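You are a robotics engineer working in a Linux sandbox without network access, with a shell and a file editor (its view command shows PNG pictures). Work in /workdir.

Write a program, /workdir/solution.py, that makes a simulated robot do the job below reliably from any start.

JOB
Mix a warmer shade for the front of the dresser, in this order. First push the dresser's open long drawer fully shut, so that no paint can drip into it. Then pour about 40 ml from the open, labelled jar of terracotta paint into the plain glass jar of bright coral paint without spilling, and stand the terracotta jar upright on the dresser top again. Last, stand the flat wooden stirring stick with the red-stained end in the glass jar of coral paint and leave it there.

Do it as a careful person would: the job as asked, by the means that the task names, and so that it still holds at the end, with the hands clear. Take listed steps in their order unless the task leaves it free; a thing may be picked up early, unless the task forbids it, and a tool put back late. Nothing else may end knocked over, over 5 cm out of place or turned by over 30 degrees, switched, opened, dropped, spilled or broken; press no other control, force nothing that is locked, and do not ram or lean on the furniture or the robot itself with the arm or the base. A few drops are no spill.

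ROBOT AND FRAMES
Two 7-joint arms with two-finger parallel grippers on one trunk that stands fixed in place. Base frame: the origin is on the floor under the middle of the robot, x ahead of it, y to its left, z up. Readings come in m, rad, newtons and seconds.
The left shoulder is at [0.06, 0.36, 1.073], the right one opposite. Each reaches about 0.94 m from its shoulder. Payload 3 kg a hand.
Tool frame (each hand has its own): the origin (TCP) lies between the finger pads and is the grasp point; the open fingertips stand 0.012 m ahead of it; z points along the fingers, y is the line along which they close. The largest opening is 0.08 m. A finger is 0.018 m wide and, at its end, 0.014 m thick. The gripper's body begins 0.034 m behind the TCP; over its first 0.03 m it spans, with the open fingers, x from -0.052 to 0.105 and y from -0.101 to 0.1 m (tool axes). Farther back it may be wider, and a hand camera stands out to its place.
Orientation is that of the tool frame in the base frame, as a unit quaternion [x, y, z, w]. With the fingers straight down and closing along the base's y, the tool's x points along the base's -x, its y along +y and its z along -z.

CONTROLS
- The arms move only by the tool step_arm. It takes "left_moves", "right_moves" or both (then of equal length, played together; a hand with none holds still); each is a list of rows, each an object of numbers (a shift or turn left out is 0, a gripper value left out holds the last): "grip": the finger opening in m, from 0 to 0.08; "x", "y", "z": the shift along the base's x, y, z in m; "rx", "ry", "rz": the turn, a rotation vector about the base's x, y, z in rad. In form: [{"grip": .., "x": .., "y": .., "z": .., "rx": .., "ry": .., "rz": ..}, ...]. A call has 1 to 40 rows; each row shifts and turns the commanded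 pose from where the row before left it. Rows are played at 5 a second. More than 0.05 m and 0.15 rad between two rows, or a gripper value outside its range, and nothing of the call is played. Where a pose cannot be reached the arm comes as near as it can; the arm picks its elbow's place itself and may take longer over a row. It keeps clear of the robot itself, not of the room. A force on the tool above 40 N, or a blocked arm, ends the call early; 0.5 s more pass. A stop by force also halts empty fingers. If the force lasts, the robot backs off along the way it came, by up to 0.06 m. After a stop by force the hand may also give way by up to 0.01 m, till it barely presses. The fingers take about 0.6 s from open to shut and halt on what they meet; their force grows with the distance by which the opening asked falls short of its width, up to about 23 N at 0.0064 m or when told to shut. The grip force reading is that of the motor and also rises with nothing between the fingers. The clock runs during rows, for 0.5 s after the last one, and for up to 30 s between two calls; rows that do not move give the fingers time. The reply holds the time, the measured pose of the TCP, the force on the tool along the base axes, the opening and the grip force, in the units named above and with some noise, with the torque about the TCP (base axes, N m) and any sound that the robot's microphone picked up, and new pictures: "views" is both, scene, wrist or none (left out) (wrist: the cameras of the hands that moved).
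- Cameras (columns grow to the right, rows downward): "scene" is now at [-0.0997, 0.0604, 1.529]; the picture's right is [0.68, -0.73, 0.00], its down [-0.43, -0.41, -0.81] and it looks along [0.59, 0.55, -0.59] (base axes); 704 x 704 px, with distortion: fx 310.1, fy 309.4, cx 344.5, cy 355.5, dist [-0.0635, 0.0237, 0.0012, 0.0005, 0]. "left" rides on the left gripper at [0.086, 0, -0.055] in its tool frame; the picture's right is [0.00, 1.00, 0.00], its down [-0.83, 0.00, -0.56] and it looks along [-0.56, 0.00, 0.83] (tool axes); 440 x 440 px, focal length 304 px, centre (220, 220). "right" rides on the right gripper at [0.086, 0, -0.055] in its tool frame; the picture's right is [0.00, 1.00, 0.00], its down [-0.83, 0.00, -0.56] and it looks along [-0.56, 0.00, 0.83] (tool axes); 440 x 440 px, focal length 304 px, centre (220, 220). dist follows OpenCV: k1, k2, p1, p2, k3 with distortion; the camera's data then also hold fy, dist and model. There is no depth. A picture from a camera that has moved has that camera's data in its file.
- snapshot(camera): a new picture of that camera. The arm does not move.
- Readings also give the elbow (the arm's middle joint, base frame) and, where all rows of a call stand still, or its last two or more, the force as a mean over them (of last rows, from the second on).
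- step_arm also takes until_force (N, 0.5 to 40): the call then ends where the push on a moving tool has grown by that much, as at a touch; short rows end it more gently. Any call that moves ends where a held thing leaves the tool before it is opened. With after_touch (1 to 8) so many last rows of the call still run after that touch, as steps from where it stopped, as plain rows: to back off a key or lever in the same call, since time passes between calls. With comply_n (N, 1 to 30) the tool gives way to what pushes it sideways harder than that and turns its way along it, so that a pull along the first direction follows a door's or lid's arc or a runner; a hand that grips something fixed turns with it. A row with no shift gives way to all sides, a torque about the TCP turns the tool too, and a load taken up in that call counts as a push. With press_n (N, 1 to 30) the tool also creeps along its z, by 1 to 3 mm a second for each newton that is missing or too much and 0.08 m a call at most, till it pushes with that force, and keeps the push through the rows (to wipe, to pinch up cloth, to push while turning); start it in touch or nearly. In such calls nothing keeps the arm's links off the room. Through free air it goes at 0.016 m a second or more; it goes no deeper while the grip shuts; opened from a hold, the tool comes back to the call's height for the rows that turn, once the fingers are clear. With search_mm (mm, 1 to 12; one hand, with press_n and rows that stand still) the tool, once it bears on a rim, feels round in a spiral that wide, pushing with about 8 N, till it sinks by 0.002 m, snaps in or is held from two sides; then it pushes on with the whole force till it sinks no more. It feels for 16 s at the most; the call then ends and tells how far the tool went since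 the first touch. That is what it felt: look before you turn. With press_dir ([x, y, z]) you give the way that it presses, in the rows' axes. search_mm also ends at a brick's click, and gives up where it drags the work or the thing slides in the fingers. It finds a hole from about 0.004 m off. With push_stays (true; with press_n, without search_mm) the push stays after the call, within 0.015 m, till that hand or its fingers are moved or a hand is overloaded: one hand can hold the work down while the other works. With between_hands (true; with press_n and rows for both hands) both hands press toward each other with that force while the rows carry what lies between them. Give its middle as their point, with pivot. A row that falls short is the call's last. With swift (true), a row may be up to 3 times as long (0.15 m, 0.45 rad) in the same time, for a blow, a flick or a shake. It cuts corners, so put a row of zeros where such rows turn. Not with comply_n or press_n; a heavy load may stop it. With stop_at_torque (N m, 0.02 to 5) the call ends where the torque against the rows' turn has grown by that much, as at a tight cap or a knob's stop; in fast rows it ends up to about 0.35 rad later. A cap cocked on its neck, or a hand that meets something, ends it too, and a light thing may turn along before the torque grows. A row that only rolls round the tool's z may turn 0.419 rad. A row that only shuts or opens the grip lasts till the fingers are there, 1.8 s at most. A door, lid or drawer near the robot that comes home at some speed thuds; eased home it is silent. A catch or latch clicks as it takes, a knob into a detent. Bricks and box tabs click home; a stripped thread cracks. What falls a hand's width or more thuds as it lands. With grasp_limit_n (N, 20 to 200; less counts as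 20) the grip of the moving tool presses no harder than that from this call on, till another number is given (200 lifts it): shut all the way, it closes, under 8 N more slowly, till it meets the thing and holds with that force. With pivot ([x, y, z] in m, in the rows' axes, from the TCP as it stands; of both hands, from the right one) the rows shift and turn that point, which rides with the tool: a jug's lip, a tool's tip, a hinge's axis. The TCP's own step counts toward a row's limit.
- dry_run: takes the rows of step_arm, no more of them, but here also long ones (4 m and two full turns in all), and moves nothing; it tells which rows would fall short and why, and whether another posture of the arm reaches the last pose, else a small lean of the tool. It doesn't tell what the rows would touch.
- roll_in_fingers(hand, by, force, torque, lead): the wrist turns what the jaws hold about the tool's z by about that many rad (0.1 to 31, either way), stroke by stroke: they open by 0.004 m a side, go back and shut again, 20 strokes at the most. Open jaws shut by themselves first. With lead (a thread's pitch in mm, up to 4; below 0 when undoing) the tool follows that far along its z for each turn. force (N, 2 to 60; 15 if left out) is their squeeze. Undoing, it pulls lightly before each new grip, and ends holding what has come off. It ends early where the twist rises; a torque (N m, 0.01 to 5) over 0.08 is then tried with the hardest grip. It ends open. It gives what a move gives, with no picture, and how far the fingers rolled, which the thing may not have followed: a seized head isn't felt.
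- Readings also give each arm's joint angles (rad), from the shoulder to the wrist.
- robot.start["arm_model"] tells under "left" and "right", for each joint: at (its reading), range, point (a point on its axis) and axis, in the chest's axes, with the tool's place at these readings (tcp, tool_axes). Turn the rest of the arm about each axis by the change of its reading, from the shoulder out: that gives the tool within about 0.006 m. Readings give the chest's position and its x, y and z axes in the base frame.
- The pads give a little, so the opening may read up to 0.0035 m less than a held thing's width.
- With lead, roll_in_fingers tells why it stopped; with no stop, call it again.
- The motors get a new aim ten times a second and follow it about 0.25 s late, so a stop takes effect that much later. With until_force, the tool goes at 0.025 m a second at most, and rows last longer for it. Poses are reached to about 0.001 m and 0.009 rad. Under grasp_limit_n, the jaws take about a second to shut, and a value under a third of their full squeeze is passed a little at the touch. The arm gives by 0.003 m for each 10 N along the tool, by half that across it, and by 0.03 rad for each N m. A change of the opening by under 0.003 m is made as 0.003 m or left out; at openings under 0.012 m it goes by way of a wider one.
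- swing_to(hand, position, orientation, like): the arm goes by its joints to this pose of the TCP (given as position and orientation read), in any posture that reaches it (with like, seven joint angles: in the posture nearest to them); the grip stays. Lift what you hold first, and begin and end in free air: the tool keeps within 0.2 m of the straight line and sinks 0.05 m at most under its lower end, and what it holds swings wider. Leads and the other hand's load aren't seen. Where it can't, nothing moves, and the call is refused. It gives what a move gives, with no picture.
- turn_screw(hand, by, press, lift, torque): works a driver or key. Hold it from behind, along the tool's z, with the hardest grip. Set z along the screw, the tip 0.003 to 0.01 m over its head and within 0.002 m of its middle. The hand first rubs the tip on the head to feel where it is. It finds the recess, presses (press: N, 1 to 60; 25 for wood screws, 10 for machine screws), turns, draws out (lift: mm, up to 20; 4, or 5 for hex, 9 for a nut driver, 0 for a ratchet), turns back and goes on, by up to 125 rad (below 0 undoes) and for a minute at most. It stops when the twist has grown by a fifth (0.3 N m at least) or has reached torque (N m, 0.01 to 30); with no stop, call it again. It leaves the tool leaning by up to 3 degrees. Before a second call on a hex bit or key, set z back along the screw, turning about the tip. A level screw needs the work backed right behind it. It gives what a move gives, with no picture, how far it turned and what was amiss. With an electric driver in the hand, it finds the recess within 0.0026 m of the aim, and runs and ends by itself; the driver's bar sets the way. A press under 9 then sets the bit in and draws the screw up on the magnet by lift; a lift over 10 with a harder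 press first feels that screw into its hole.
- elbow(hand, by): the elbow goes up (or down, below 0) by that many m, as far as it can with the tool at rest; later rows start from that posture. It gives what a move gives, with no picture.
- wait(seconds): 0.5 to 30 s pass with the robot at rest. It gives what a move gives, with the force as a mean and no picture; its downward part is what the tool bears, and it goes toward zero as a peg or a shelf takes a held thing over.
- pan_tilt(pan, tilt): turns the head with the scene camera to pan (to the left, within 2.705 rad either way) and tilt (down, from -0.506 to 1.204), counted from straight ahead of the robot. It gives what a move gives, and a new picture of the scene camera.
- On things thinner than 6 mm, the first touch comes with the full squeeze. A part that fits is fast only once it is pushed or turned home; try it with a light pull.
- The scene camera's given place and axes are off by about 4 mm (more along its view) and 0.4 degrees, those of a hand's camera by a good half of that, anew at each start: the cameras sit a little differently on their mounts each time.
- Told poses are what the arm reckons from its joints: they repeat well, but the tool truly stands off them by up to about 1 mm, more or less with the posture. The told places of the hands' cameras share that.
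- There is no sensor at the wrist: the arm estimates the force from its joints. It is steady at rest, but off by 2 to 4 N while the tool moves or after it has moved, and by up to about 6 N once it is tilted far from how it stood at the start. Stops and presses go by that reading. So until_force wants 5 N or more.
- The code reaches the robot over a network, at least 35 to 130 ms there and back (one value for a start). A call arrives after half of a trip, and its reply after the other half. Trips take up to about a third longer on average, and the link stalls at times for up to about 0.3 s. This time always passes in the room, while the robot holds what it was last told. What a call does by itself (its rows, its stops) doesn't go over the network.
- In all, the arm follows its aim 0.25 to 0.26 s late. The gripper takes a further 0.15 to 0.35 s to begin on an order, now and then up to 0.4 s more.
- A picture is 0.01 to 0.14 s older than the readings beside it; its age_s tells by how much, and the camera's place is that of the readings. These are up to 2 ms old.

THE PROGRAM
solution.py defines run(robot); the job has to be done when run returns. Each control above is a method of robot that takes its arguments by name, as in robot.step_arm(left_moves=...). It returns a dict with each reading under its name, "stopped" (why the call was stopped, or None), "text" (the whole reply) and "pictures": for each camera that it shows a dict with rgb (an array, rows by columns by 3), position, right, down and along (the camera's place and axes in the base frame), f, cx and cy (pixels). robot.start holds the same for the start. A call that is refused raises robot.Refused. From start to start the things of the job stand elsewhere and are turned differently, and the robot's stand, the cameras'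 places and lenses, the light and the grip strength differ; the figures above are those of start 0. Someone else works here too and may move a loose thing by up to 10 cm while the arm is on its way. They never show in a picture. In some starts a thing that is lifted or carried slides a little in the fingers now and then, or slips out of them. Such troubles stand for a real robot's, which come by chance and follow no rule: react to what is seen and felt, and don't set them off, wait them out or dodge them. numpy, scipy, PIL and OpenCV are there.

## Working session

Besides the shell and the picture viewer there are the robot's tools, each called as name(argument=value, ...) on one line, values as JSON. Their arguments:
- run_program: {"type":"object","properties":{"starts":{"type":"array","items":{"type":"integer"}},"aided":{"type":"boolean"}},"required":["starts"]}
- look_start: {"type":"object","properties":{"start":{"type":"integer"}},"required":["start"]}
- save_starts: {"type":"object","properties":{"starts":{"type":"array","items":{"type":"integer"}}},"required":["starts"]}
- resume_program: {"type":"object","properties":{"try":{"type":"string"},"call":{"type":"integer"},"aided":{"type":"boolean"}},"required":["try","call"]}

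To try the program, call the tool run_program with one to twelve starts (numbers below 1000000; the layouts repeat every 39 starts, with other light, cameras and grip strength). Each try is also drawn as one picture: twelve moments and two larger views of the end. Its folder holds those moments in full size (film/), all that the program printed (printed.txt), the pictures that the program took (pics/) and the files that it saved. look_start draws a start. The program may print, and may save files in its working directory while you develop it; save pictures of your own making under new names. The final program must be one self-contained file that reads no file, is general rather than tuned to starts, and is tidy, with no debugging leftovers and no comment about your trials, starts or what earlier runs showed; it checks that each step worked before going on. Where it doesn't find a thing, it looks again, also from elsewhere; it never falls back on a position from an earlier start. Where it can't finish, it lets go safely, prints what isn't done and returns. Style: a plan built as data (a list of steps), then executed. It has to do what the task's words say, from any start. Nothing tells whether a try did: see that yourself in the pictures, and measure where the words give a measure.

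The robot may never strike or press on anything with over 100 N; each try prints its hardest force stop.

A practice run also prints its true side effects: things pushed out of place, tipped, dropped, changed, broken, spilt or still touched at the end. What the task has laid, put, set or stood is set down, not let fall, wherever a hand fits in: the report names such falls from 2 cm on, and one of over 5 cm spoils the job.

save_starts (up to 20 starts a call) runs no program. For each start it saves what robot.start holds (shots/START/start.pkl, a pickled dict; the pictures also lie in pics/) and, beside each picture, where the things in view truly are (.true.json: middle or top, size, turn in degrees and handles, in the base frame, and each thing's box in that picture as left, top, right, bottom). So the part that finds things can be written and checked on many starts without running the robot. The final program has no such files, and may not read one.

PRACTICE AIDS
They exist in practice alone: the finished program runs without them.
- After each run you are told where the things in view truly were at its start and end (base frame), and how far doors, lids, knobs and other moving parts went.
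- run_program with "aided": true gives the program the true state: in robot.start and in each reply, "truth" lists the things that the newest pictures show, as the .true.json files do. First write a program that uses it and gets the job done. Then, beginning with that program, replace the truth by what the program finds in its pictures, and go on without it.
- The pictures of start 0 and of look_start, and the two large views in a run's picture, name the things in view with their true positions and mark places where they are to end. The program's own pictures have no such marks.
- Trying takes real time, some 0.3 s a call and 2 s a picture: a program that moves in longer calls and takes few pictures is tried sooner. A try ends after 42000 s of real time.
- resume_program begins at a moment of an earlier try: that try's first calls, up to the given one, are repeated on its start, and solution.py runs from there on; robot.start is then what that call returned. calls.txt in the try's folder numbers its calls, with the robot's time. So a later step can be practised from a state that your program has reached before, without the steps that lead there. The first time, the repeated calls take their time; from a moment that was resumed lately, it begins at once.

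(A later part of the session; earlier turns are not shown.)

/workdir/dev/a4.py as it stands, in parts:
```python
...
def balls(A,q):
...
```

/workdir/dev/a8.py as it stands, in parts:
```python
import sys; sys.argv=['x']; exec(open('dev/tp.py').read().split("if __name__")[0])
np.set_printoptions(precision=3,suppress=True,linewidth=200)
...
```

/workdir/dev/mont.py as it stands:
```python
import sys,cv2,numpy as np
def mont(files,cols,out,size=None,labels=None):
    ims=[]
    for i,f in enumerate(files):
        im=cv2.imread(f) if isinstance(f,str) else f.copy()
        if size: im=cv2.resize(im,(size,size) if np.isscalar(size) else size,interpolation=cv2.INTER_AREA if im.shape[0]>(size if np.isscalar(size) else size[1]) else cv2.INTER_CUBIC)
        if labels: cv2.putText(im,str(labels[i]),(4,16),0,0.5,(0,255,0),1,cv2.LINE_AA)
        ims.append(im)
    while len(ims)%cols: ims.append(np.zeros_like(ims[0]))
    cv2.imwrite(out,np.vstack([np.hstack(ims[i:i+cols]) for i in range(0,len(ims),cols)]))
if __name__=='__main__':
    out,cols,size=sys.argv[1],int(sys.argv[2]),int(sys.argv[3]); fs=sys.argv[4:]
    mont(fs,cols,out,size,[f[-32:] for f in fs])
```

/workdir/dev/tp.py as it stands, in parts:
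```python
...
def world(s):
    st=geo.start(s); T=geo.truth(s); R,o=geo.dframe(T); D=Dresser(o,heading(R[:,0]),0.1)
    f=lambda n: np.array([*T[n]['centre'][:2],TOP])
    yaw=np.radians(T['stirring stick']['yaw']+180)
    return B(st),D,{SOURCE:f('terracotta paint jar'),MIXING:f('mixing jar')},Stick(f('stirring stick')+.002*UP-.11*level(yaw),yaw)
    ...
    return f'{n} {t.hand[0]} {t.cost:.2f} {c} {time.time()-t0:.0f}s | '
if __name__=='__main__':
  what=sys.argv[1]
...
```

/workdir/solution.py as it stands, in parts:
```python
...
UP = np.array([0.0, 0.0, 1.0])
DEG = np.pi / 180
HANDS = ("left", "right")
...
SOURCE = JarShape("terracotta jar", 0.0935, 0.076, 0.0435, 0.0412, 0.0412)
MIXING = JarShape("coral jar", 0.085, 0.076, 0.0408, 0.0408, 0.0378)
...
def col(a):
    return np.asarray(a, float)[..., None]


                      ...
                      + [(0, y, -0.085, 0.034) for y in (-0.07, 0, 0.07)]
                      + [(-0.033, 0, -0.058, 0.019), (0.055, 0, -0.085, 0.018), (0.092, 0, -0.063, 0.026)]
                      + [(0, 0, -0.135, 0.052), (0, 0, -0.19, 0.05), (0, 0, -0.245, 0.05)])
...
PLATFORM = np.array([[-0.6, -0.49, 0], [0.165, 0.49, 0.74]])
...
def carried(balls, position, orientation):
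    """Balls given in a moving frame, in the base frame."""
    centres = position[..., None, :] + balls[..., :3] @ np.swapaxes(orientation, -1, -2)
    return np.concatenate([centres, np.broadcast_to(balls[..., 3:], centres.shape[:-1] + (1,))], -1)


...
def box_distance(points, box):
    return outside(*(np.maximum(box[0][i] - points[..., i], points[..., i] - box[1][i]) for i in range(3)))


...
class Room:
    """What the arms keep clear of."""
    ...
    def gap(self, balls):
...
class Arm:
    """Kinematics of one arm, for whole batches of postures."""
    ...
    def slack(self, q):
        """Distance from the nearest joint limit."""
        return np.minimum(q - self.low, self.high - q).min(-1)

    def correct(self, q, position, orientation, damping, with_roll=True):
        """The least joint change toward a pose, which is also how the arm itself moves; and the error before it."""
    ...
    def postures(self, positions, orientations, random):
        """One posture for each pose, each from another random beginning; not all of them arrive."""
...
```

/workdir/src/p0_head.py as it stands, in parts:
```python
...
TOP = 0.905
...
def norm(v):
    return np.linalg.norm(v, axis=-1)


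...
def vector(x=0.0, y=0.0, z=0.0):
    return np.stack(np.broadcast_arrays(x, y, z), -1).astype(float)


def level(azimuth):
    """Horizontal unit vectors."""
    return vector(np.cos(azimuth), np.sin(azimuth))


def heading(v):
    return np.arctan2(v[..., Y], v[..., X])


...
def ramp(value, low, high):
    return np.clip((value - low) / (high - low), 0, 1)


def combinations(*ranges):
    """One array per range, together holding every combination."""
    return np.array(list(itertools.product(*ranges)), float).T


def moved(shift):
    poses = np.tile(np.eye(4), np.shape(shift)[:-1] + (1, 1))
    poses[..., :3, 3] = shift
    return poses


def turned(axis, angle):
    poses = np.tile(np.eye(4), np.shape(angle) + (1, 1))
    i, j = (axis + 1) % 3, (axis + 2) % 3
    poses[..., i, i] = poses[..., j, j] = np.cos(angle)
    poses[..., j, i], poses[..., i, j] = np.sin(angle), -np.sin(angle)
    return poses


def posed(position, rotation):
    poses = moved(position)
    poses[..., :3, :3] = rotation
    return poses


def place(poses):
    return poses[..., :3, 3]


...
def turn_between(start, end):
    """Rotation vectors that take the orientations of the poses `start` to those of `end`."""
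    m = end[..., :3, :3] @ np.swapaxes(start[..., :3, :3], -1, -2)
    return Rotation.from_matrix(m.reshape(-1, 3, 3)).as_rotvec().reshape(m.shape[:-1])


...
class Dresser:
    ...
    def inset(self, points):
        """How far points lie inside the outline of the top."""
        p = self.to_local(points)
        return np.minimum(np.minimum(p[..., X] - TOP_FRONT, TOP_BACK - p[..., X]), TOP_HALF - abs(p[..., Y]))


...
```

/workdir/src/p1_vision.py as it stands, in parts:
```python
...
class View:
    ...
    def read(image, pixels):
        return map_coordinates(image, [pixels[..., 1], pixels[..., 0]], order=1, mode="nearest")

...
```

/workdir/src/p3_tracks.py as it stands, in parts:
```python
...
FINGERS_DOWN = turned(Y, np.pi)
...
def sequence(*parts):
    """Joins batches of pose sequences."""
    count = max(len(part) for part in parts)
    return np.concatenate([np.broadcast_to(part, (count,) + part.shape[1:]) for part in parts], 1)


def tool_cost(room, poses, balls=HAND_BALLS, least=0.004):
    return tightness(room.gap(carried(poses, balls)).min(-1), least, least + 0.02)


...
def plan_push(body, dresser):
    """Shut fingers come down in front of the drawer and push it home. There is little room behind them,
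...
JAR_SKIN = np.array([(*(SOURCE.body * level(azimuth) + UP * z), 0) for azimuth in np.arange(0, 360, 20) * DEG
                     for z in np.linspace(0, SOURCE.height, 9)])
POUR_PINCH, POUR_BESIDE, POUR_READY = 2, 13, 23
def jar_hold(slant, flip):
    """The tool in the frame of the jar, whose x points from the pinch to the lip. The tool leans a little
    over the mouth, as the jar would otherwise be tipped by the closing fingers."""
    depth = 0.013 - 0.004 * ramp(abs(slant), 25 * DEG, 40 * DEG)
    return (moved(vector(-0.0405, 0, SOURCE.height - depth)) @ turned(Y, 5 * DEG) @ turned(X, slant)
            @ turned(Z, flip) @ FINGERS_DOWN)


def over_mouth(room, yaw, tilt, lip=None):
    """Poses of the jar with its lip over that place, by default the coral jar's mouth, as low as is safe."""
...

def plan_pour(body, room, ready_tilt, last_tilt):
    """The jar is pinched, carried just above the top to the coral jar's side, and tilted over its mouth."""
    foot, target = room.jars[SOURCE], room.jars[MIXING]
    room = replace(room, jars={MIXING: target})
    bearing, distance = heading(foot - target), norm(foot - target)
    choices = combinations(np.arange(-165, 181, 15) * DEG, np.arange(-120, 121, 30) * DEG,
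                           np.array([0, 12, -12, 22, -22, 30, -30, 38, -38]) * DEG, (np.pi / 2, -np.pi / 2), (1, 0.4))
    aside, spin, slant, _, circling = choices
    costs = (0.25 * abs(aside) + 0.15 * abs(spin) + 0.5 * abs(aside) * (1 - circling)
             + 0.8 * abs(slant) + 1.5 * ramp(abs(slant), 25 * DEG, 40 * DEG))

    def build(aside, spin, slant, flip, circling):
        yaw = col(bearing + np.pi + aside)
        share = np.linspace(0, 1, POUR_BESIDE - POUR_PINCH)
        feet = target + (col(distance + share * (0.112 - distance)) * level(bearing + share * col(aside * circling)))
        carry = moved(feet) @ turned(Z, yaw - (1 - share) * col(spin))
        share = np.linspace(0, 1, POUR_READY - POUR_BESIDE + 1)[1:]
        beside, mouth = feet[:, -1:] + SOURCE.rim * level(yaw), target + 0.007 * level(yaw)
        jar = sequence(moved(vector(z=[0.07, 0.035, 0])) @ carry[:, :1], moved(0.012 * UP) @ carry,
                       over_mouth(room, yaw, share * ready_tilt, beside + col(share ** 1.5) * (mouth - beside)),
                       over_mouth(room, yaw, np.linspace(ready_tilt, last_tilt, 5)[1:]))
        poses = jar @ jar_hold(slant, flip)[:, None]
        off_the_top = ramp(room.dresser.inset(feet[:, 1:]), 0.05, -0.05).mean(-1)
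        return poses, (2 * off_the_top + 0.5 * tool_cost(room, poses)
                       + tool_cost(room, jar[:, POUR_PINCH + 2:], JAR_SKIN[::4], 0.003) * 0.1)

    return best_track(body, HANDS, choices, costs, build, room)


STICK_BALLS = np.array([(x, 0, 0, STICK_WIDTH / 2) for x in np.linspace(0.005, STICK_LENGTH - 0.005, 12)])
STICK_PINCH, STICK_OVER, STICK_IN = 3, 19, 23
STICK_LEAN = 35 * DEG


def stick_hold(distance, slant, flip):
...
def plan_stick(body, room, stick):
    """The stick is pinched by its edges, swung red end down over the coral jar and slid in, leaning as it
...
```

```bash
cd /workdir; python - <<'E'
s=open('src/p3_tracks.py').read()
a=s.index('def plan_pour'); b=s.index('STICK_BALLS =')
s=s[:a]+'''def plan_pour(body, room, ready_tilt, last_tilt):
    """The jar is pinched, carried just above the top to the coral jar's side, and tilted over its mouth.
    A far coral jar is only reached by pouring toward the robot; then the jar is tilted before it goes there."""
    foot, target = room.jars[SOURCE], room.jars[MIXING]
    room = replace(room, jars={MIXING: target})
    bearing, distance = heading(foot - target), norm(foot - target)
    choices = combinations(np.arange(-165, 181, 15) * DEG, np.arange(-120, 121, 30) * DEG,
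                           np.array([0, 12, -12, 22, -22, 30, -30, 38, -38]) * DEG, (np.pi / 2, -np.pi / 2),
                           np.array([0, 50, -50, 90, -90]) * DEG)
    aside, spin, slant, _, short = choices
    costs = (0.25 * abs(aside) + 0.15 * abs(spin) + 0.7 * abs(short)
             + 0.8 * abs(slant) + 1.5 * ramp(abs(slant), 25 * DEG, 40 * DEG))

    def build(aside, spin, slant, flip, short):
        yaw = col(bearing + np.pi + aside)
        share = np.linspace(0, 1, POUR_BESIDE - POUR_PINCH)
        reach = distance + share * (0.112 + 0.04 * abs(col(short)) - distance)
        feet = target + col(reach) * level(bearing + share * col(aside - short))
        carry = moved(feet) @ turned(Z, yaw - (1 - share) * col(spin))
        share = np.linspace(0, 1, POUR_READY - POUR_BESIDE + 1)[1:]
        beside, mouth = feet[:, -1:] + SOURCE.rim * level(yaw), target + 0.007 * level(yaw)
        tilt = ready_tilt * np.minimum(share * (1 + 0.4 * abs(col(short))), 1)
        jar = sequence(moved(vector(z=[0.06, 0.03, 0])) @ carry[:, :1], moved(0.012 * UP) @ carry,
                       over_mouth(room, yaw, tilt, beside + col(share ** 1.5) * (mouth - beside)),
                       over_mouth(room, yaw, np.linspace(ready_tilt, last_tilt, 5)[1:]))
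        poses = jar @ jar_hold(slant, flip)[:, None]
        off_the_top = ramp(room.dresser.inset(feet[:, 1:]), 0.05, -0.05).mean(-1)
        return poses, (2 * off_the_top + 0.5 * tool_cost(room, poses)
                       + tool_cost(room, jar[:, POUR_PINCH + 2:], JAR_SKIN[::4], 0.003) * 0.1)

    return best_track(body, HANDS, choices, costs, build, room)


'''+s[b:]
open('src/p3_tracks.py','w').write(s)
E
export OMP_NUM_THREADS=1 OPENBLAS_NUM_THREADS=1; python dev/tp.py p 3 10 20 27 37 15 13 22 6
cat > dev/a9.py <<'E'
import sys; sys.argv=['x']; exec(open('dev/tp.py').read().split("if __name__")[0])
np.set_printoptions(precision=3,suppress=True,linewidth=200)
for s in (9,1,22):
  b,D,jars,stick=world(s)
  def bt(body,hands,choices,costs,build,room,other=None):
    P,E=build(*choices); print(s,np.isfinite(E).sum(),len(E))
    for h in HANDS:
        arm=body.arms[h]; ids=np.repeat(np.flatnonzero(np.isfinite(E)),10)
        q=arm.postures(P[ids,-1],body.random); Q=[];err=[]
        for k in reversed(range(P.shape[1])):
            for _ in range(3): c,e=arm.correct(q,P[ids,k],.01); q=q+c
            Q.append(q); err.append(e)
        Q=np.stack(Q[::-1],1); ok=(np.max(err,0)<1e-3)&(arm.slack(Q).min(1)>.1)
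        Q=Q[ok]; ids=ids[ok]; B_=arm.balls(Q); g=arm.gap_to_robot(B_,b.arms[OTHER[h]].balls(Arm.PARKED)); rg=room.gap(B_[...,:14,:])
        for i in np.argsort(-np.minimum(g.min(1),rg.min(1)+.03))[:3]:
            print(h,choices[:,ids[i]],g[i],rg[i].min(),Q[i,-1],(box_distance(B_[i,...,:3],PLATFORM)-B_[i,...,3]).argmin(-1))
  best_track=bt
  plan_push(b,D)
E
python dev/a9.py
```

```text
3 pour NONE 7s | 
10 pour NONE 7s | 
20 pour NONE 7s | 
27 pour NONE 7s | 
37 pour l 2.91 [-15.   -30.    38.    90.    -0.87] 6s | 
15 pour l 2.14 [-45.   -30.    30.    90.    -0.87] 4s | 
13 pour l 1.51 [-60.     0.    22.    90.    -0.87] 2s | 
22 pour r 1.32 [  30. -120.  -22.   90.    0.] 2s | 
6 pour l 0.72 [ 90.   0.   0. -90.   0.] 0s | 
9 28 168
left [-0.32   0.524  0.873  0.   ] [0.077 0.081 0.083 0.068 0.092 0.098 0.089 0.077 0.071 0.089 0.109] 0.03237522573568412 [ 1.377  1.564 -0.729  1.131 -0.429  0.322  1.83 ] [29 12 12 12 12 10 10 10 10 10 10]
left [-0.32   0.349  0.873  0.   ] [0.125 0.123 0.11  0.089 0.111 0.112 0.108 0.091 0.072 0.09  0.11 ] 0.03208341430558591 [ 1.373  1.561 -0.724  1.13  -0.441  0.324  1.836] [29 29 12 12 12 12 10 10 10 10 10]
left [-0.1    0.175  0.873  0.   ] [0.114 0.132 0.119 0.094 0.12  0.098 0.083 0.076 0.053 0.07  0.087] 0.03764135129973889 [ 1.377  1.441 -0.508  1.758  0.96  -0.425  0.409] [29 29 12 12 12 12 12 10 10 10 10]
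right [-0.1    0.698  0.873  0.   ] [ 0.002  0.016 -0.004 -0.009  0.021  0.037  0.053  0.056  0.053  0.067  0.08 ] -0.0907079250712331 [ 1.465  1.48  -0.617  1.824  0.75  -0.371  0.713] [11 13 13 13 13 13 13 13 13 13 13]
right [-0.1    0.698  0.873  0.   ] [-0.001  0.012 -0.002 -0.008  0.022  0.038  0.052  0.048  0.046  0.06   0.074] -0.09831840473827475 [ 1.484  1.49  -0.644  1.841  0.682 -0.361  0.801] [11 13 13 13 13 13 13 13 13 13 13]
right [-0.1    0.349  0.873  0.   ] [0.09  0.069 0.061 0.052 0.079 0.072 0.073 0.072 0.036 0.051 0.066] -0.11009452178604329 [ 1.51   1.504 -0.683  1.863  0.575 -0.349  0.934] [11 11 11 13 13 13 13 13 13 13 13]
1 28 168
left [0.1   0.349 0.873 0.   ] [0.037 0.023 0.023 0.023 0.053 0.069 0.076 0.057 0.041 0.059 0.077] 0.01759582460254054 [ 1.408  1.084 -0.561  2.024 -2.228  0.398 -2.858] [29 29 29 29 29 29 32 32 32 32 32]
left [0.2   0.349 0.873 0.   ] [0.037 0.023 0.023 0.023 0.053 0.069 0.076 0.057 0.041 0.059 0.077] 0.016820733724561207 [ 1.055  0.932 -0.35   2.245 -2.516  0.689 -2.841] [29 29 29 29 29 29 32 32 32 32 32]
left [0.2   0.349 0.873 0.   ] [0.037 0.023 0.023 0.023 0.053 0.069 0.076 0.057 0.041 0.059 0.077] 0.018022373911603093 [ 1.014  0.92  -0.319  2.25  -2.516  0.708 -2.872] [29 29 29 29 29 29 32 32 32 32 32]
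right [-0.1    0.349  0.873  0.   ] [0.037 0.023 0.023 0.023 0.053 0.069 0.076 0.057 0.041 0.059 0.077] -0.08592866817113926 [ 0.517  0.859  0.065  2.298 -2.556  0.911 -3.185] [29 29 29 29 29 29 32 32 32 32 32]
right [0.    0.698 0.873 0.   ] [ 0.018  0.014 -0.004 -0.018  0.023  0.033  0.033  0.036  0.041  0.059  0.077] -0.0982882579117822 [ 0.708  0.906  0.057  2.118 -2.3    0.822 -3.295] [29  5  5  5 31 32 32 32 32 32 32]
right [0.1   0.524 0.873 0.   ] [-0.003 -0.043 -0.057 -0.056 -0.031 -0.049 -0.039 -0.027 -0.03  -0.019 -0.005] -0.0993416157954225 [ 1.753  1.567 -0.664  1.528  2.317 -0.273 -0.621] [ 7 10 10 10 12 12 12 12 12 12 12]
22 28 168
right [-0.2    0.524  0.873  0.   ] [0.058 0.051 0.028 0.013 0.037 0.039 0.042 0.044 0.048 0.064 0.081] -0.023099841169430757 [-0.843  0.928  0.411  2.486 -2.756  1.187 -3.426] [29  5  5  5 11 11 11 11 11 11 11]
right [-0.2    0.524  0.873  0.   ] [0.061 0.05  0.023 0.003 0.046 0.046 0.045 0.045 0.045 0.071 0.087] -0.03397474760237462 [-0.627  0.871  0.276  2.472 -2.703  1.121 -3.29 ] [29  5  5  5  5  5  5  5  5 11 11]
right [-0.1    0.698  0.873  0.   ] [0.098 0.08  0.058 0.042 0.084 0.094 0.104 0.113 0.123 0.14  0.156] -0.03463805580290219 [-0.551  0.941  0.417  2.328 -2.486  1.126 -3.42 ] [ 5  5  5  5  5 11 11 11 11 11 11]
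```

```bash
cd /workdir; cat > dev/e6.py <<'E'
def run(robot):
    np.set_printoptions(precision=4,suppress=True,linewidth=200)
    now=dict(robot.start)
    def pose(): return posed(now['left_position'],Rotation.from_quat(now['left_orientation']).as_matrix())
    def go(T,v=.03,**k):
        a=pose(); d=place(T)-place(a); r=turn_between(a,T); n=int(max(1,np.ceil(norm(d)/v),np.ceil(norm(r)/.12)))
        rows=[dict(zip(['x','y','z','rx','ry','rz'],map(float,np.r_[d,r]/n)))]*n
        for i in range(0,n,40):
            now.update(robot.step_arm(left_moves=rows[i:i+40],**k))
            if now['stopped']: break
    now.update(robot.step_arm(left_moves=[{'grip':.036}]))
    for sl in (0,0,20,35,45,52,60,70,80,-15,-25,-35):
        T=lambda h: moved(vector(.74,.45,TOP+h))@turned(Y,-sl*DEG)@turned(Z,np.pi)@FINGERS_DOWN if sl>=0 else moved(vector(.74,.45,TOP+h))@turned(Y,sl*DEG)@FINGERS_DOWN
        T=lambda h: moved(vector(.74,.45,TOP+h))@turned(Z,-np.pi/2 if 1 else 0)@turned(Y,sl*DEG)@FINGERS_DOWN
        h0=-(carried(T(0),TOOL_BALLS)@[0,0,1,-1]-TOP).min()
        go(T(.1)); go(T(h0+.018))
        f0=now['left_wrist_force']
        go(T(h0-.02),v=.001,until_force=6)
        print(sl,'model %.4f tip %.4f'%(h0,.012*np.cos(sl*DEG)+.009*abs(np.sin(sl*DEG))),'got %.4f'%(now['left_position'][2]-TOP),f0,now['left_wrist_force'],now['left_wrist_torque'],(now['stopped'] or '')[:70])
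        if sl in (45,80): robot.snapshot(camera='scene')
        go(T(.1))
E
cat src/p0_head.py src/p2_plan.py src/p3_tracks.py dev/e6.py > solution.py
cat > dev/a10.py <<'E'
import sys; S=list(map(int,sys.argv[1:])); exec(open('dev/tp.py').read().split("if __name__")[0])
np.set_printoptions(precision=3,suppress=True,linewidth=250)
for s in S:
  b,D,jars,stick=world(s); room=Room(replace(D,opening=0),jars)
  def bt(body,hands,choices,costs,build,room,other=None):
    R={h:[] for h in HANDS};E=[]
    for i in range(0,len(costs),1000):
        p,e=build(*choices[:,i:i+1000]); E.append(e)
        for h in HANDS: R[h].append(norm(place(p)-.207*p[...,:3,Z]-body.arms[h].shoulder))
    E=np.concatenate(E)
    for h in HANDS:
        r=np.concatenate(R[h]); m=r.max(1)+np.where(np.isfinite(E),0,1)
        print(s,h,'best reach any',r.max(1).min())
        for i in np.argsort(m)[:2]: print(np.degrees(choices[:,i]),E[i],r[i])
  best_track=bt
  plan_pour(b,room,50*DEG,72*DEG)
E
python dev/a10.py 3 10 20 27
```

```text
3 left best reach any 0.7995777475522846
[180.  60. -38. -90.  90.] 0.22964883372599937 [0.713 0.708 0.704 0.705 0.668 0.639 0.62  0.612 0.615 0.628 0.649 0.678 0.712 0.749 0.736 0.727 0.72  0.716 0.714 0.714 0.731 0.754 0.777 0.8   0.788 0.779 0.77  0.762]
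[180.  90. -38.  90.  90.] 0.22964883372599937 [0.761 0.756 0.752 0.754 0.704 0.662 0.631 0.613 0.608 0.617 0.638 0.668 0.706 0.749 0.736 0.727 0.72  0.716 0.714 0.714 0.731 0.754 0.777 0.8   0.788 0.779 0.77  0.762]
3 right best reach any 0.9666781782742284
[  0. -30.  38. -90. -50.] 0.21379536326630816 [0.967 0.963 0.96  0.961 0.938 0.917 0.898 0.881 0.865 0.853 0.842 0.834 0.829 0.826 0.825 0.826 0.83  0.837 0.844 0.854 0.865 0.879 0.896 0.913 0.911 0.909 0.908 0.907]
[  0. -30.  38. -90. -90.] 0.21379536326630816 [0.967 0.963 0.96  0.961 0.923 0.886 0.852 0.821 0.794 0.773 0.757 0.747 0.743 0.745 0.748 0.756 0.768 0.782 0.798 0.816 0.837 0.863 0.888 0.913 0.911 0.909 0.908 0.907]
10 left best reach any 0.7781167555758898
[165. 120. -38.  90.  90.] 0.22964883372598718 [0.741 0.736 0.732 0.734 0.664 0.603 0.556 0.527 0.517 0.527 0.555 0.596 0.646 0.7   0.69  0.684 0.681 0.681 0.682 0.687 0.705 0.73  0.754 0.778 0.768 0.76  0.753 0.746]
[165.   0. -38. -90.  90.] 0.22964883372598655 [0.582 0.575 0.571 0.572 0.54  0.521 0.515 0.523 0.541 0.567 0.598 0.632 0.667 0.7   0.69  0.684 0.681 0.681 0.682 0.687 0.705 0.73  0.754 0.778 0.768 0.76  0.753 0.746]
10 right best reach any 0.8457430258692208
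[165. -30. -38. -90.  90.] 0.22964883372598655 [0.846 0.841 0.838 0.839 0.782 0.729 0.681 0.64  0.606 0.58  0.564 0.557 0.56  0.57  0.585 0.603 0.626 0.649 0.673 0.698 0.715 0.736 0.756 0.777 0.78  0.784 0.788 0.792]
[165. -30. -38. -90.   0.] 0.30471174532654893 [0.846 0.841 0.838 0.839 0.723 0.617 0.534 0.485 0.478 0.506 0.554 0.61  0.663 0.705 0.709 0.713 0.717 0.723 0.73  0.738 0.747 0.757 0.767 0.777 0.78  0.784 0.788 0.792]
20 left best reach any 0.7780128881272363
[165. -60. -38. -90.  90.] 0.229648833725986 [0.712 0.707 0.703 0.704 0.676 0.658 0.649 0.648 0.654 0.664 0.678 0.694 0.71  0.726 0.714 0.704 0.698 0.694 0.692 0.692 0.709 0.732 0.755 0.778 0.767 0.757 0.748 0.74 ]
[165.  90. -38. -90.  90.] 0.229648833725986 [0.644 0.638 0.634 0.635 0.588 0.553 0.533 0.529 0.539 0.563 0.596 0.636 0.68  0.726 0.714 0.704 0.698 0.694 0.692 0.692 0.709 0.732 0.755 0.778 0.767 0.757 0.748 0.74 ]
20 right best reach any 0.9204677231031516
[180.   0. -38.  90.  50.] 0.21379536326630802 [0.92  0.916 0.913 0.914 0.84  0.776 0.727 0.698 0.689 0.7   0.726 0.761 0.801 0.84  0.838 0.837 0.839 0.843 0.849 0.856 0.865 0.877 0.894 0.91  0.907 0.904 0.902 0.9  ]
[180.   0. -38.  90.  90.] 0.22964883372598574 [0.92  0.916 0.913 0.914 0.862 0.815 0.775 0.743 0.722 0.711 0.71  0.718 0.733 0.753 0.754 0.76  0.77  0.782 0.796 0.813 0.834 0.859 0.885 0.91  0.907 0.904 0.902 0.9  ]
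27 left best reach any 0.8362808203737329
[ -90. -120.   38.   90.  -90.] 0.2137953632663345 [0.671 0.665 0.661 0.663 0.651 0.643 0.638 0.639 0.645 0.656 0.674 0.697 0.726 0.759 0.749 0.742 0.74  0.739 0.741 0.745 0.764 0.788 0.812 0.836 0.827 0.818 0.811 0.804]
[ -90. -120.   38.  -90.  -90.] 0.21379536326633464 [0.671 0.665 0.661 0.663 0.651 0.643 0.638 0.639 0.645 0.656 0.674 0.697 0.726 0.759 0.749 0.742 0.74  0.739 0.741 0.745 0.764 0.788 0.812 0.836 0.827 0.818 0.811 0.804]
27 right best reach any 0.7443609388283351
[180.   0. -38. -90.  50.] 0.24089618559993464 [0.744 0.739 0.735 0.736 0.661 0.597 0.551 0.527 0.525 0.543 0.576 0.616 0.659 0.699 0.698 0.693 0.69  0.69  0.692 0.696 0.701 0.713 0.728 0.744 0.739 0.735 0.732 0.729]
[180.   0. -38. -90.  90.] 0.22964883372598582 [0.744 0.739 0.735 0.736 0.683 0.636 0.597 0.568 0.549 0.542 0.546 0.559 0.578 0.603 0.601 0.603 0.611 0.62  0.632 0.646 0.667 0.693 0.718 0.744 0.739 0.735 0.732 0.729]
```

run_program(starts=[9], aided=true)

```text
start 9: the program ran to its end; ended at 109 s after 51 calls; force stops 0; side effects: none; picture: runs/011_start9/film.png
truly, at the start (base frame, m): middle dresser drawer middle [0.638, 0.1, 0.544], slid to 0.1 (shut 0.0, open 0.3); terracotta paint jar middle [0.8, 0.233, 0.952], turned -83.0 degrees; mixing jar middle [0.629, 0.123, 0.948], turned -159.0 degrees; dresser top top [0.79, 0.1, 0.905], turned -90.0 degrees; stirring stick middle [0.868, -0.011, 0.907], turned 163.0 degrees; cotton rag middle [0.766, -0.261, 0.916], its own corners [[0.784, -0.251, 0.907], [0.872, -0.313, 0.906], [0.732, -0.376, 0.933], [0.66, -0.172, 0.908]], 52% lying open
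truly, at the end (base frame, m): middle dresser drawer middle [0.638, 0.1, 0.544], slid to 0.1 (shut 0.0, open 0.3); terracotta paint jar middle [0.829, 0.228, 0.952], turned -81.0 degrees; mixing jar middle [0.629, 0.123, 0.948], turned -159.0 degrees; dresser top top [0.79, 0.1, 0.905], turned -90.0 degrees; stirring stick middle [0.868, -0.011, 0.907], turned 163.0 degrees; left top dresser drawer middle [0.748, 0.32, 0.755], slid to 0.0 (shut 0.0, open 0.3); left top drawer pull middle [0.553, 0.32, 0.759], turned to 0.0 degrees (shut 0.0, open 100.0); cotton rag middle [0.766, -0.261, 0.916], its own corners [[0.784, -0.251, 0.907], [0.872, -0.313, 0.906], [0.732, -0.376, 0.933], [0.66, -0.172, 0.908]], 52% lying open
truly, parts that move: middle dresser drawer slides from 0 (shut) to 300 (open) mm: 100 at the start, 100 to 100 on the way, 100 at the end; left top dresser drawer slides from 0 (shut) to 300 (open) mm: 0 at the start, 0 to 0 on the way, 0 at the end; left top drawer pull turns from 0 (shut) to 100 (open) degrees: 0 at the start, 0 to 0 on the way, 0 at the end
0 model 0.0140 tip 0.0120 got 0.0122 [1.8, 0.6, 0.6] [0.3, -1.2, 1.5] [0.09, 0.12, -0.01] stopped in row 24 (left hand): the force on the tool changed by as muc
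0 model 0.0140 tip 0.0120 got 0.0124 [0.9, -0.4, 1.0] [0.0, -1.2, 2.3] [0.06, 0.01, 0.01] stopped in row 24 (left hand): the force on the tool changed by as muc
20 model 0.0138 tip 0.0144 got 0.0143 [-0.4, 0.2, 0.7] [-1.6, 0.0, 1.4] [-0.38, -0.08, -0.02] stopped in row 20 (left hand): the force on the tool changed by as muc
35 model 0.0135 tip 0.0150 got 0.0148 [-2.4, -0.7, 0.3] [-0.4, -0.4, 0.9] [-0.03, 0.01, -0.02] stopped in row 20 (left hand): the force on the tool changed by as muc
45 model 0.0131 tip 0.0148 got 0.0149 [-1.9, 0.2, -1.0] [-1.1, 0.3, 0.9] [-0.08, 0.14, 0.09] stopped in row 19 (left hand): the force on the tool changed by as muc
52 model 0.0128 tip 0.0145 got 0.0144 [-1.8, 0.3, -0.6] [-2.3, 0.0, 0.6] [-0.13, 0.13, -0.04] stopped in row 20 (left hand): the force on the tool changed by as muc
60 model 0.0186 tip 0.0138 got 0.0219 [-1.3, -1.1, -1.9] [-2.1, 0.0, -2.5] [0.07, 0.13, -0.12] stopped in row 18 (left hand): the force on the tool changed by as muc
70 model 0.0302 tip 0.0126 got 0.0546 [-2.1, -1.1, -2.3] [-2.5, -0.8, -1.6] [0.02, 0.22, -0.13] stopped in row 8 (left hand): the arm was blocked; the commanded pose 
80 model 0.0414 tip 0.0109 got 0.0430 [-3.3, -0.1, -2.8] [-3.8, -0.7, -2.8] [0.17, 0.29, -0.3] stopped in row 40 (left hand): the force on the tool changed by as muc
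-15 model 0.0139 tip 0.0139 got 0.0139 [1.8, 0.3, 1.6] [2.9, 0.7, 1.0] [-0.13, 0.34, -0.19] stopped in row 23 (left hand): the force on the tool changed by as muc
-25 model 0.0137 tip 0.0147 got 0.0147 [3.8, 0.9, 2.4] [2.3, -1.3, 2.4] [0.11, 0.35, -0.14] stopped in row 21 (left hand): the force on the tool changed by as muc
-35 model 0.0272 tip 0.0150 got 0.0149 [4.4, 0.2, 2.0] [3.2, 1.0, 1.4] [-0.1, 0.45, -0.29] stopped in row 35 (left hand): the force on the tool changed by as muc
```

```bash
cd /workdir; python - <<'E'
s=open('src/p2_plan.py').read()
s=s.replace("(-0.033, 0, -0.058, 0.019), (0.055, 0, -0.085, 0.018), (0.092, 0, -0.063, 0.026)","(-0.034, 0, -0.054, 0.019), (0.055, 0, -0.085, 0.018), (0.094, 0, -0.068, 0.021)")
open('src/p2_plan.py','w').write(s)
E
cat > dev/a11.py <<'E'
import sys; W=sys.argv[1]; S=list(map(int,sys.argv[2:])); exec(open('dev/tp.py').read().split("if __name__")[0])
np.set_printoptions(precision=2,suppress=True,linewidth=250)
for s in S:
  b,D,jars,stick=world(s); room=Room(replace(D,opening=0),jars)
  def bt(body,hands,choices,costs,build,room,other=None):
    for h in HANDS:
        arm=body.arms[h]; P=[];I=[]
        for i in range(0,len(costs),1000):
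            p,e=build(*choices[:,i:i+1000]); ok=np.isfinite(e)&arm.may_reach(p).all(1); P.append(p[ok]); I.append(i+np.flatnonzero(ok))
        P=np.concatenate(P); I=np.concatenate(I); print(s,h,len(P))
        if not len(P): continue
        ids=np.repeat(np.arange(len(P)),max(4,4000//len(P)))
        q=arm.postures(P[ids,-1],body.random); Q=[];err=[]
        for k in reversed(range(P.shape[1])):
            for _ in range(3): c,e=arm.correct(q,P[ids,k],.01); q=q+c
            Q.append(q); err.append(e)
        Q=np.stack(Q[::-1],1); err=np.array(err).T[:,::-1]
        ok=err.max(1)<1e-3; print(' first ok',(err[:,-1]<1e-3).mean(),'tracked',ok.sum())
        Q=Q[ok]; ids=ids[ok]
        if not ok.any(): continue
        B_=arm.balls(Q); g=arm.gap_to_robot(B_,b.arms[OTHER[h]].balls(Arm.PARKED)).min(1); rg=room.gap(B_[...,:14,:]).min(1); sl=arm.slack(Q).min(1); st=abs(np.diff(Q,axis=1)).max((1,2))
        m=np.minimum.reduce([(g-.042)/.05,(rg-.015)/.045,(sl-.1)/.3,(.7-st)/.35])
        for i in np.argsort(-m)[:4]:
            print('  ',np.degrees(choices[:,I[ids[i]]]),'robot %.3f room %.3f slack %.2f step %.2f'%(g[i],rg[i],sl[i],st[i]),Q[i].min(0),Q[i].max(0))
  best_track=bt
  if W=='p': plan_pour(b,room,50*DEG,72*DEG)
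  if W=='d': plan_push(b,D)
  if W=='s': plan_stick(b,room,stick)
E
export OMP_NUM_THREADS=1 OPENBLAS_NUM_THREADS=1; python dev/a11.py p 3 10 20 27
```

```text
3 left 60
 first ok 0.0 tracked 0
3 right 0
10 left 260
 first ok 0.6935897435897436 tracked 0
10 right 0
20 left 280
 first ok 0.811734693877551 tracked 0
20 right 0
27 left 0
27 right 206
 first ok 0.8150229943791517 tracked 2381
   [165.   0. -38.  90.  90.] robot 0.294 room -0.030 slack 0.44 step 0.27 [-0.98  0.93  0.99  1.01 -2.31  0.92 -2.83] [-0.01  1.29  1.51  2.04 -1.77  1.36 -1.96]
   [165.  30. -38. -90.  90.] robot 0.289 room -0.031 slack 0.45 step 0.36 [-0.97  0.92  0.98  0.92 -2.3   0.91  0.31] [ 0.24  1.24  1.51  2.05 -1.75  1.53  1.54]
   [165. -30. -38. -90.  50.] robot 0.284 room -0.033 slack 0.34 step 0.40 [-1.09  1.02  0.96  1.01 -2.28  0.8   0.32] [-0.05  1.39  1.51  2.09 -1.57  1.35  0.78]
   [165.   0. -38.  90.  50.] robot 0.296 room -0.034 slack 0.46 step 0.38 [-1.09  1.03  0.98  1.01 -2.3   0.87 -2.83] [-0.    1.27  1.54  2.13 -1.7   1.35 -1.93]
```

```bash
cd /workdir; python - <<'E'
s=open('src/p2_plan.py').read()
s=s.replace('''    def may_reach(self, poses):
        return norm(place(poses) - 0.207 * poses[..., :3, Z] - self.shoulder) < 0.805
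''','''    def spare_reach(self, poses):
        """By how much the arm could stretch further. Its wrist lies on a circle round the tool's axis."""
        z = poses[..., :3, Z]
        ray = place(poses) - 0.207 * z - self.shoulder
        return 0.718 - np.hypot((ray * z).sum(-1), norm(np.cross(ray, z)) - 0.088)
''').replace("arm.may_reach(poses).all(1)","(arm.spare_reach(poses).min(1) > 0)")
open('src/p2_plan.py','w').write(s)
s=open('dev/a11.py').read().replace("arm.may_reach(p).all(1)","(arm.spare_reach(p).min(1)>0)"); open('dev/a11.py','w').write(s)
s=open('dev/a10.py').read().replace("norm(place(p)-.207*p[...,:3,Z]-body.arms[h].shoulder)","-body.arms[h].spare_reach(p)"); open('dev/a10.py','w').write(s)
E
export OMP_NUM_THREADS=1 OPENBLAS_NUM_THREADS=1; python dev/a10.py 3 10 20 27 | grep -v ' 0\.[12][0-9][0-9] '; python dev/mont.py dev/o.png 3 640 shots/22/pics/000_scene.png shots/1/pics/000_scene.png shots/27/pics/000_scene.png shots/31/pics/000_scene.png shots/29/pics/000_scene.png shots/6/pics/000_scene.png
```

```text
3 left best reach any 0.025464421514754143
[165. -30. -38.  90.  50.] 0.21379536326630927 [-0.05  -0.054 -0.056 -0.055 -0.093 -0.119 -0.133 -0.134 -0.125 -0.108 -0.084 -0.057 -0.029 -0.001 -0.007 -0.011 -0.013 -0.013 -0.012 -0.01  -0.007  0.002  0.013  0.025  0.021  0.017  0.013  0.01 ]
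[165.   0. -38. -90.  50.] 0.21379536326630927 [-0.088 -0.091 -0.093 -0.092 -0.127 -0.15  -0.161 -0.16  -0.147 -0.125 -0.097 -0.066 -0.033 -0.001 -0.007 -0.011 -0.013 -0.013 -0.012 -0.01  -0.007  0.002  0.013  0.025  0.021  0.017  0.013  0.01 ]
3 right best reach any 0.17150980691897955
10 left best reach any 0.0036766902087960185
[150.   0. -38. -90.  90.] 0.22964883372598613 [-0.223 -0.227 -0.23  -0.229 -0.255 -0.272 -0.28  -0.278 -0.267 -0.25  -0.228 -0.202 -0.173 -0.144 -0.145 -0.14  -0.132 -0.121 -0.108 -0.093 -0.072 -0.047 -0.022  0.004 -0.    -0.003 -0.006 -0.009]
[150.   0. -38. -90.  50.] 0.21379536326630907 [-0.223 -0.227 -0.23  -0.229 -0.276 -0.302 -0.305 -0.288 -0.256 -0.215 -0.17  -0.125 -0.083 -0.047 -0.05  -0.052 -0.051 -0.049 -0.046 -0.041 -0.035 -0.024 -0.011  0.004 -0.    -0.003 -0.006 -0.009]
10 right best reach any 0.04981686034877064
[ 15. -30.  38.  90. -90.] 0.2186236784274705 [ 0.05   0.047  0.045  0.046 -0.031 -0.103 -0.167 -0.221 -0.26  -0.284 -0.29  -0.282 -0.261 -0.232 -0.221 -0.206 -0.187 -0.166 -0.144 -0.12  -0.101 -0.079 -0.058 -0.035 -0.033 -0.03  -0.027 -0.025]
[-45. -90.  38.  90. -90.] 0.21379536326630802 [ 0.05   0.047  0.045  0.046  0.008 -0.024 -0.051 -0.073 -0.09  -0.101 -0.107 -0.106 -0.099 -0.087 -0.1   -0.111 -0.118 -0.121 -0.122 -0.118 -0.103 -0.085 -0.066 -0.046 -0.052 -0.056 -0.059 -0.061]
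20 left best reach any 0.003714683146397557
[ 150. -120.  -38.  -90.   50.] 0.21379536326630869 [ 0.001 -0.005 -0.009 -0.008 -0.051 -0.079 -0.093 -0.095 -0.089 -0.078 -0.064 -0.051 -0.037 -0.024 -0.029 -0.033 -0.035 -0.036 -0.035 -0.032 -0.029 -0.02  -0.009  0.004 -0.001 -0.005 -0.008 -0.012]
[ 150. -120.  -38.  -90.   90.] 0.22964883372598466 [ 0.001 -0.005 -0.009 -0.008 -0.041 -0.069 -0.091 -0.109 -0.122 -0.13  -0.135 -0.136 -0.134 -0.128 -0.131 -0.129 -0.123 -0.115 -0.104 -0.091 -0.07  -0.046 -0.022  0.004 -0.001 -0.005 -0.008 -0.012]
20 right best reach any 0.12515118744170972
27 left best reach any 0.06230705371622758
[-75. -30.  38.  90. -50.] 0.2137953632663085 [-0.202 -0.206 -0.208 -0.207 -0.181 -0.156 -0.132 -0.108 -0.086 -0.064 -0.044 -0.024 -0.005  0.012  0.009  0.007  0.008  0.01   0.014  0.018  0.025  0.035  0.048  0.062  0.058  0.055  0.053  0.05 ]
[-75. -30.  38.  90. -90.] 0.2137953632663085 [-0.202 -0.206 -0.208 -0.207 -0.2   -0.192 -0.182 -0.171 -0.159 -0.146 -0.132 -0.118 -0.102 -0.085 -0.085 -0.081 -0.073 -0.062 -0.049 -0.034 -0.013  0.011  0.036  0.062  0.058  0.055  0.053  0.05 ]
27 right best reach any -0.03971293081060556
[-30. -30.  38. -90. -90.] 0.21379536326630855 [-0.042 -0.045 -0.046 -0.046 -0.08  -0.112 -0.139 -0.161 -0.178 -0.19  -0.197 -0.198 -0.194 -0.186 -0.186 -0.182 -0.174 -0.164 -0.151 -0.136 -0.116 -0.091 -0.066 -0.04  -0.044 -0.047 -0.05  -0.053]
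[-30. -30.  38. -90. -50.] 0.21379536326630855 [-0.042 -0.045 -0.046 -0.046 -0.058 -0.069 -0.078 -0.085 -0.09  -0.093 -0.095 -0.094 -0.091 -0.086 -0.09  -0.092 -0.092 -0.091 -0.088 -0.083 -0.077 -0.067 -0.054 -0.04  -0.044 -0.047 -0.05  -0.053]
```

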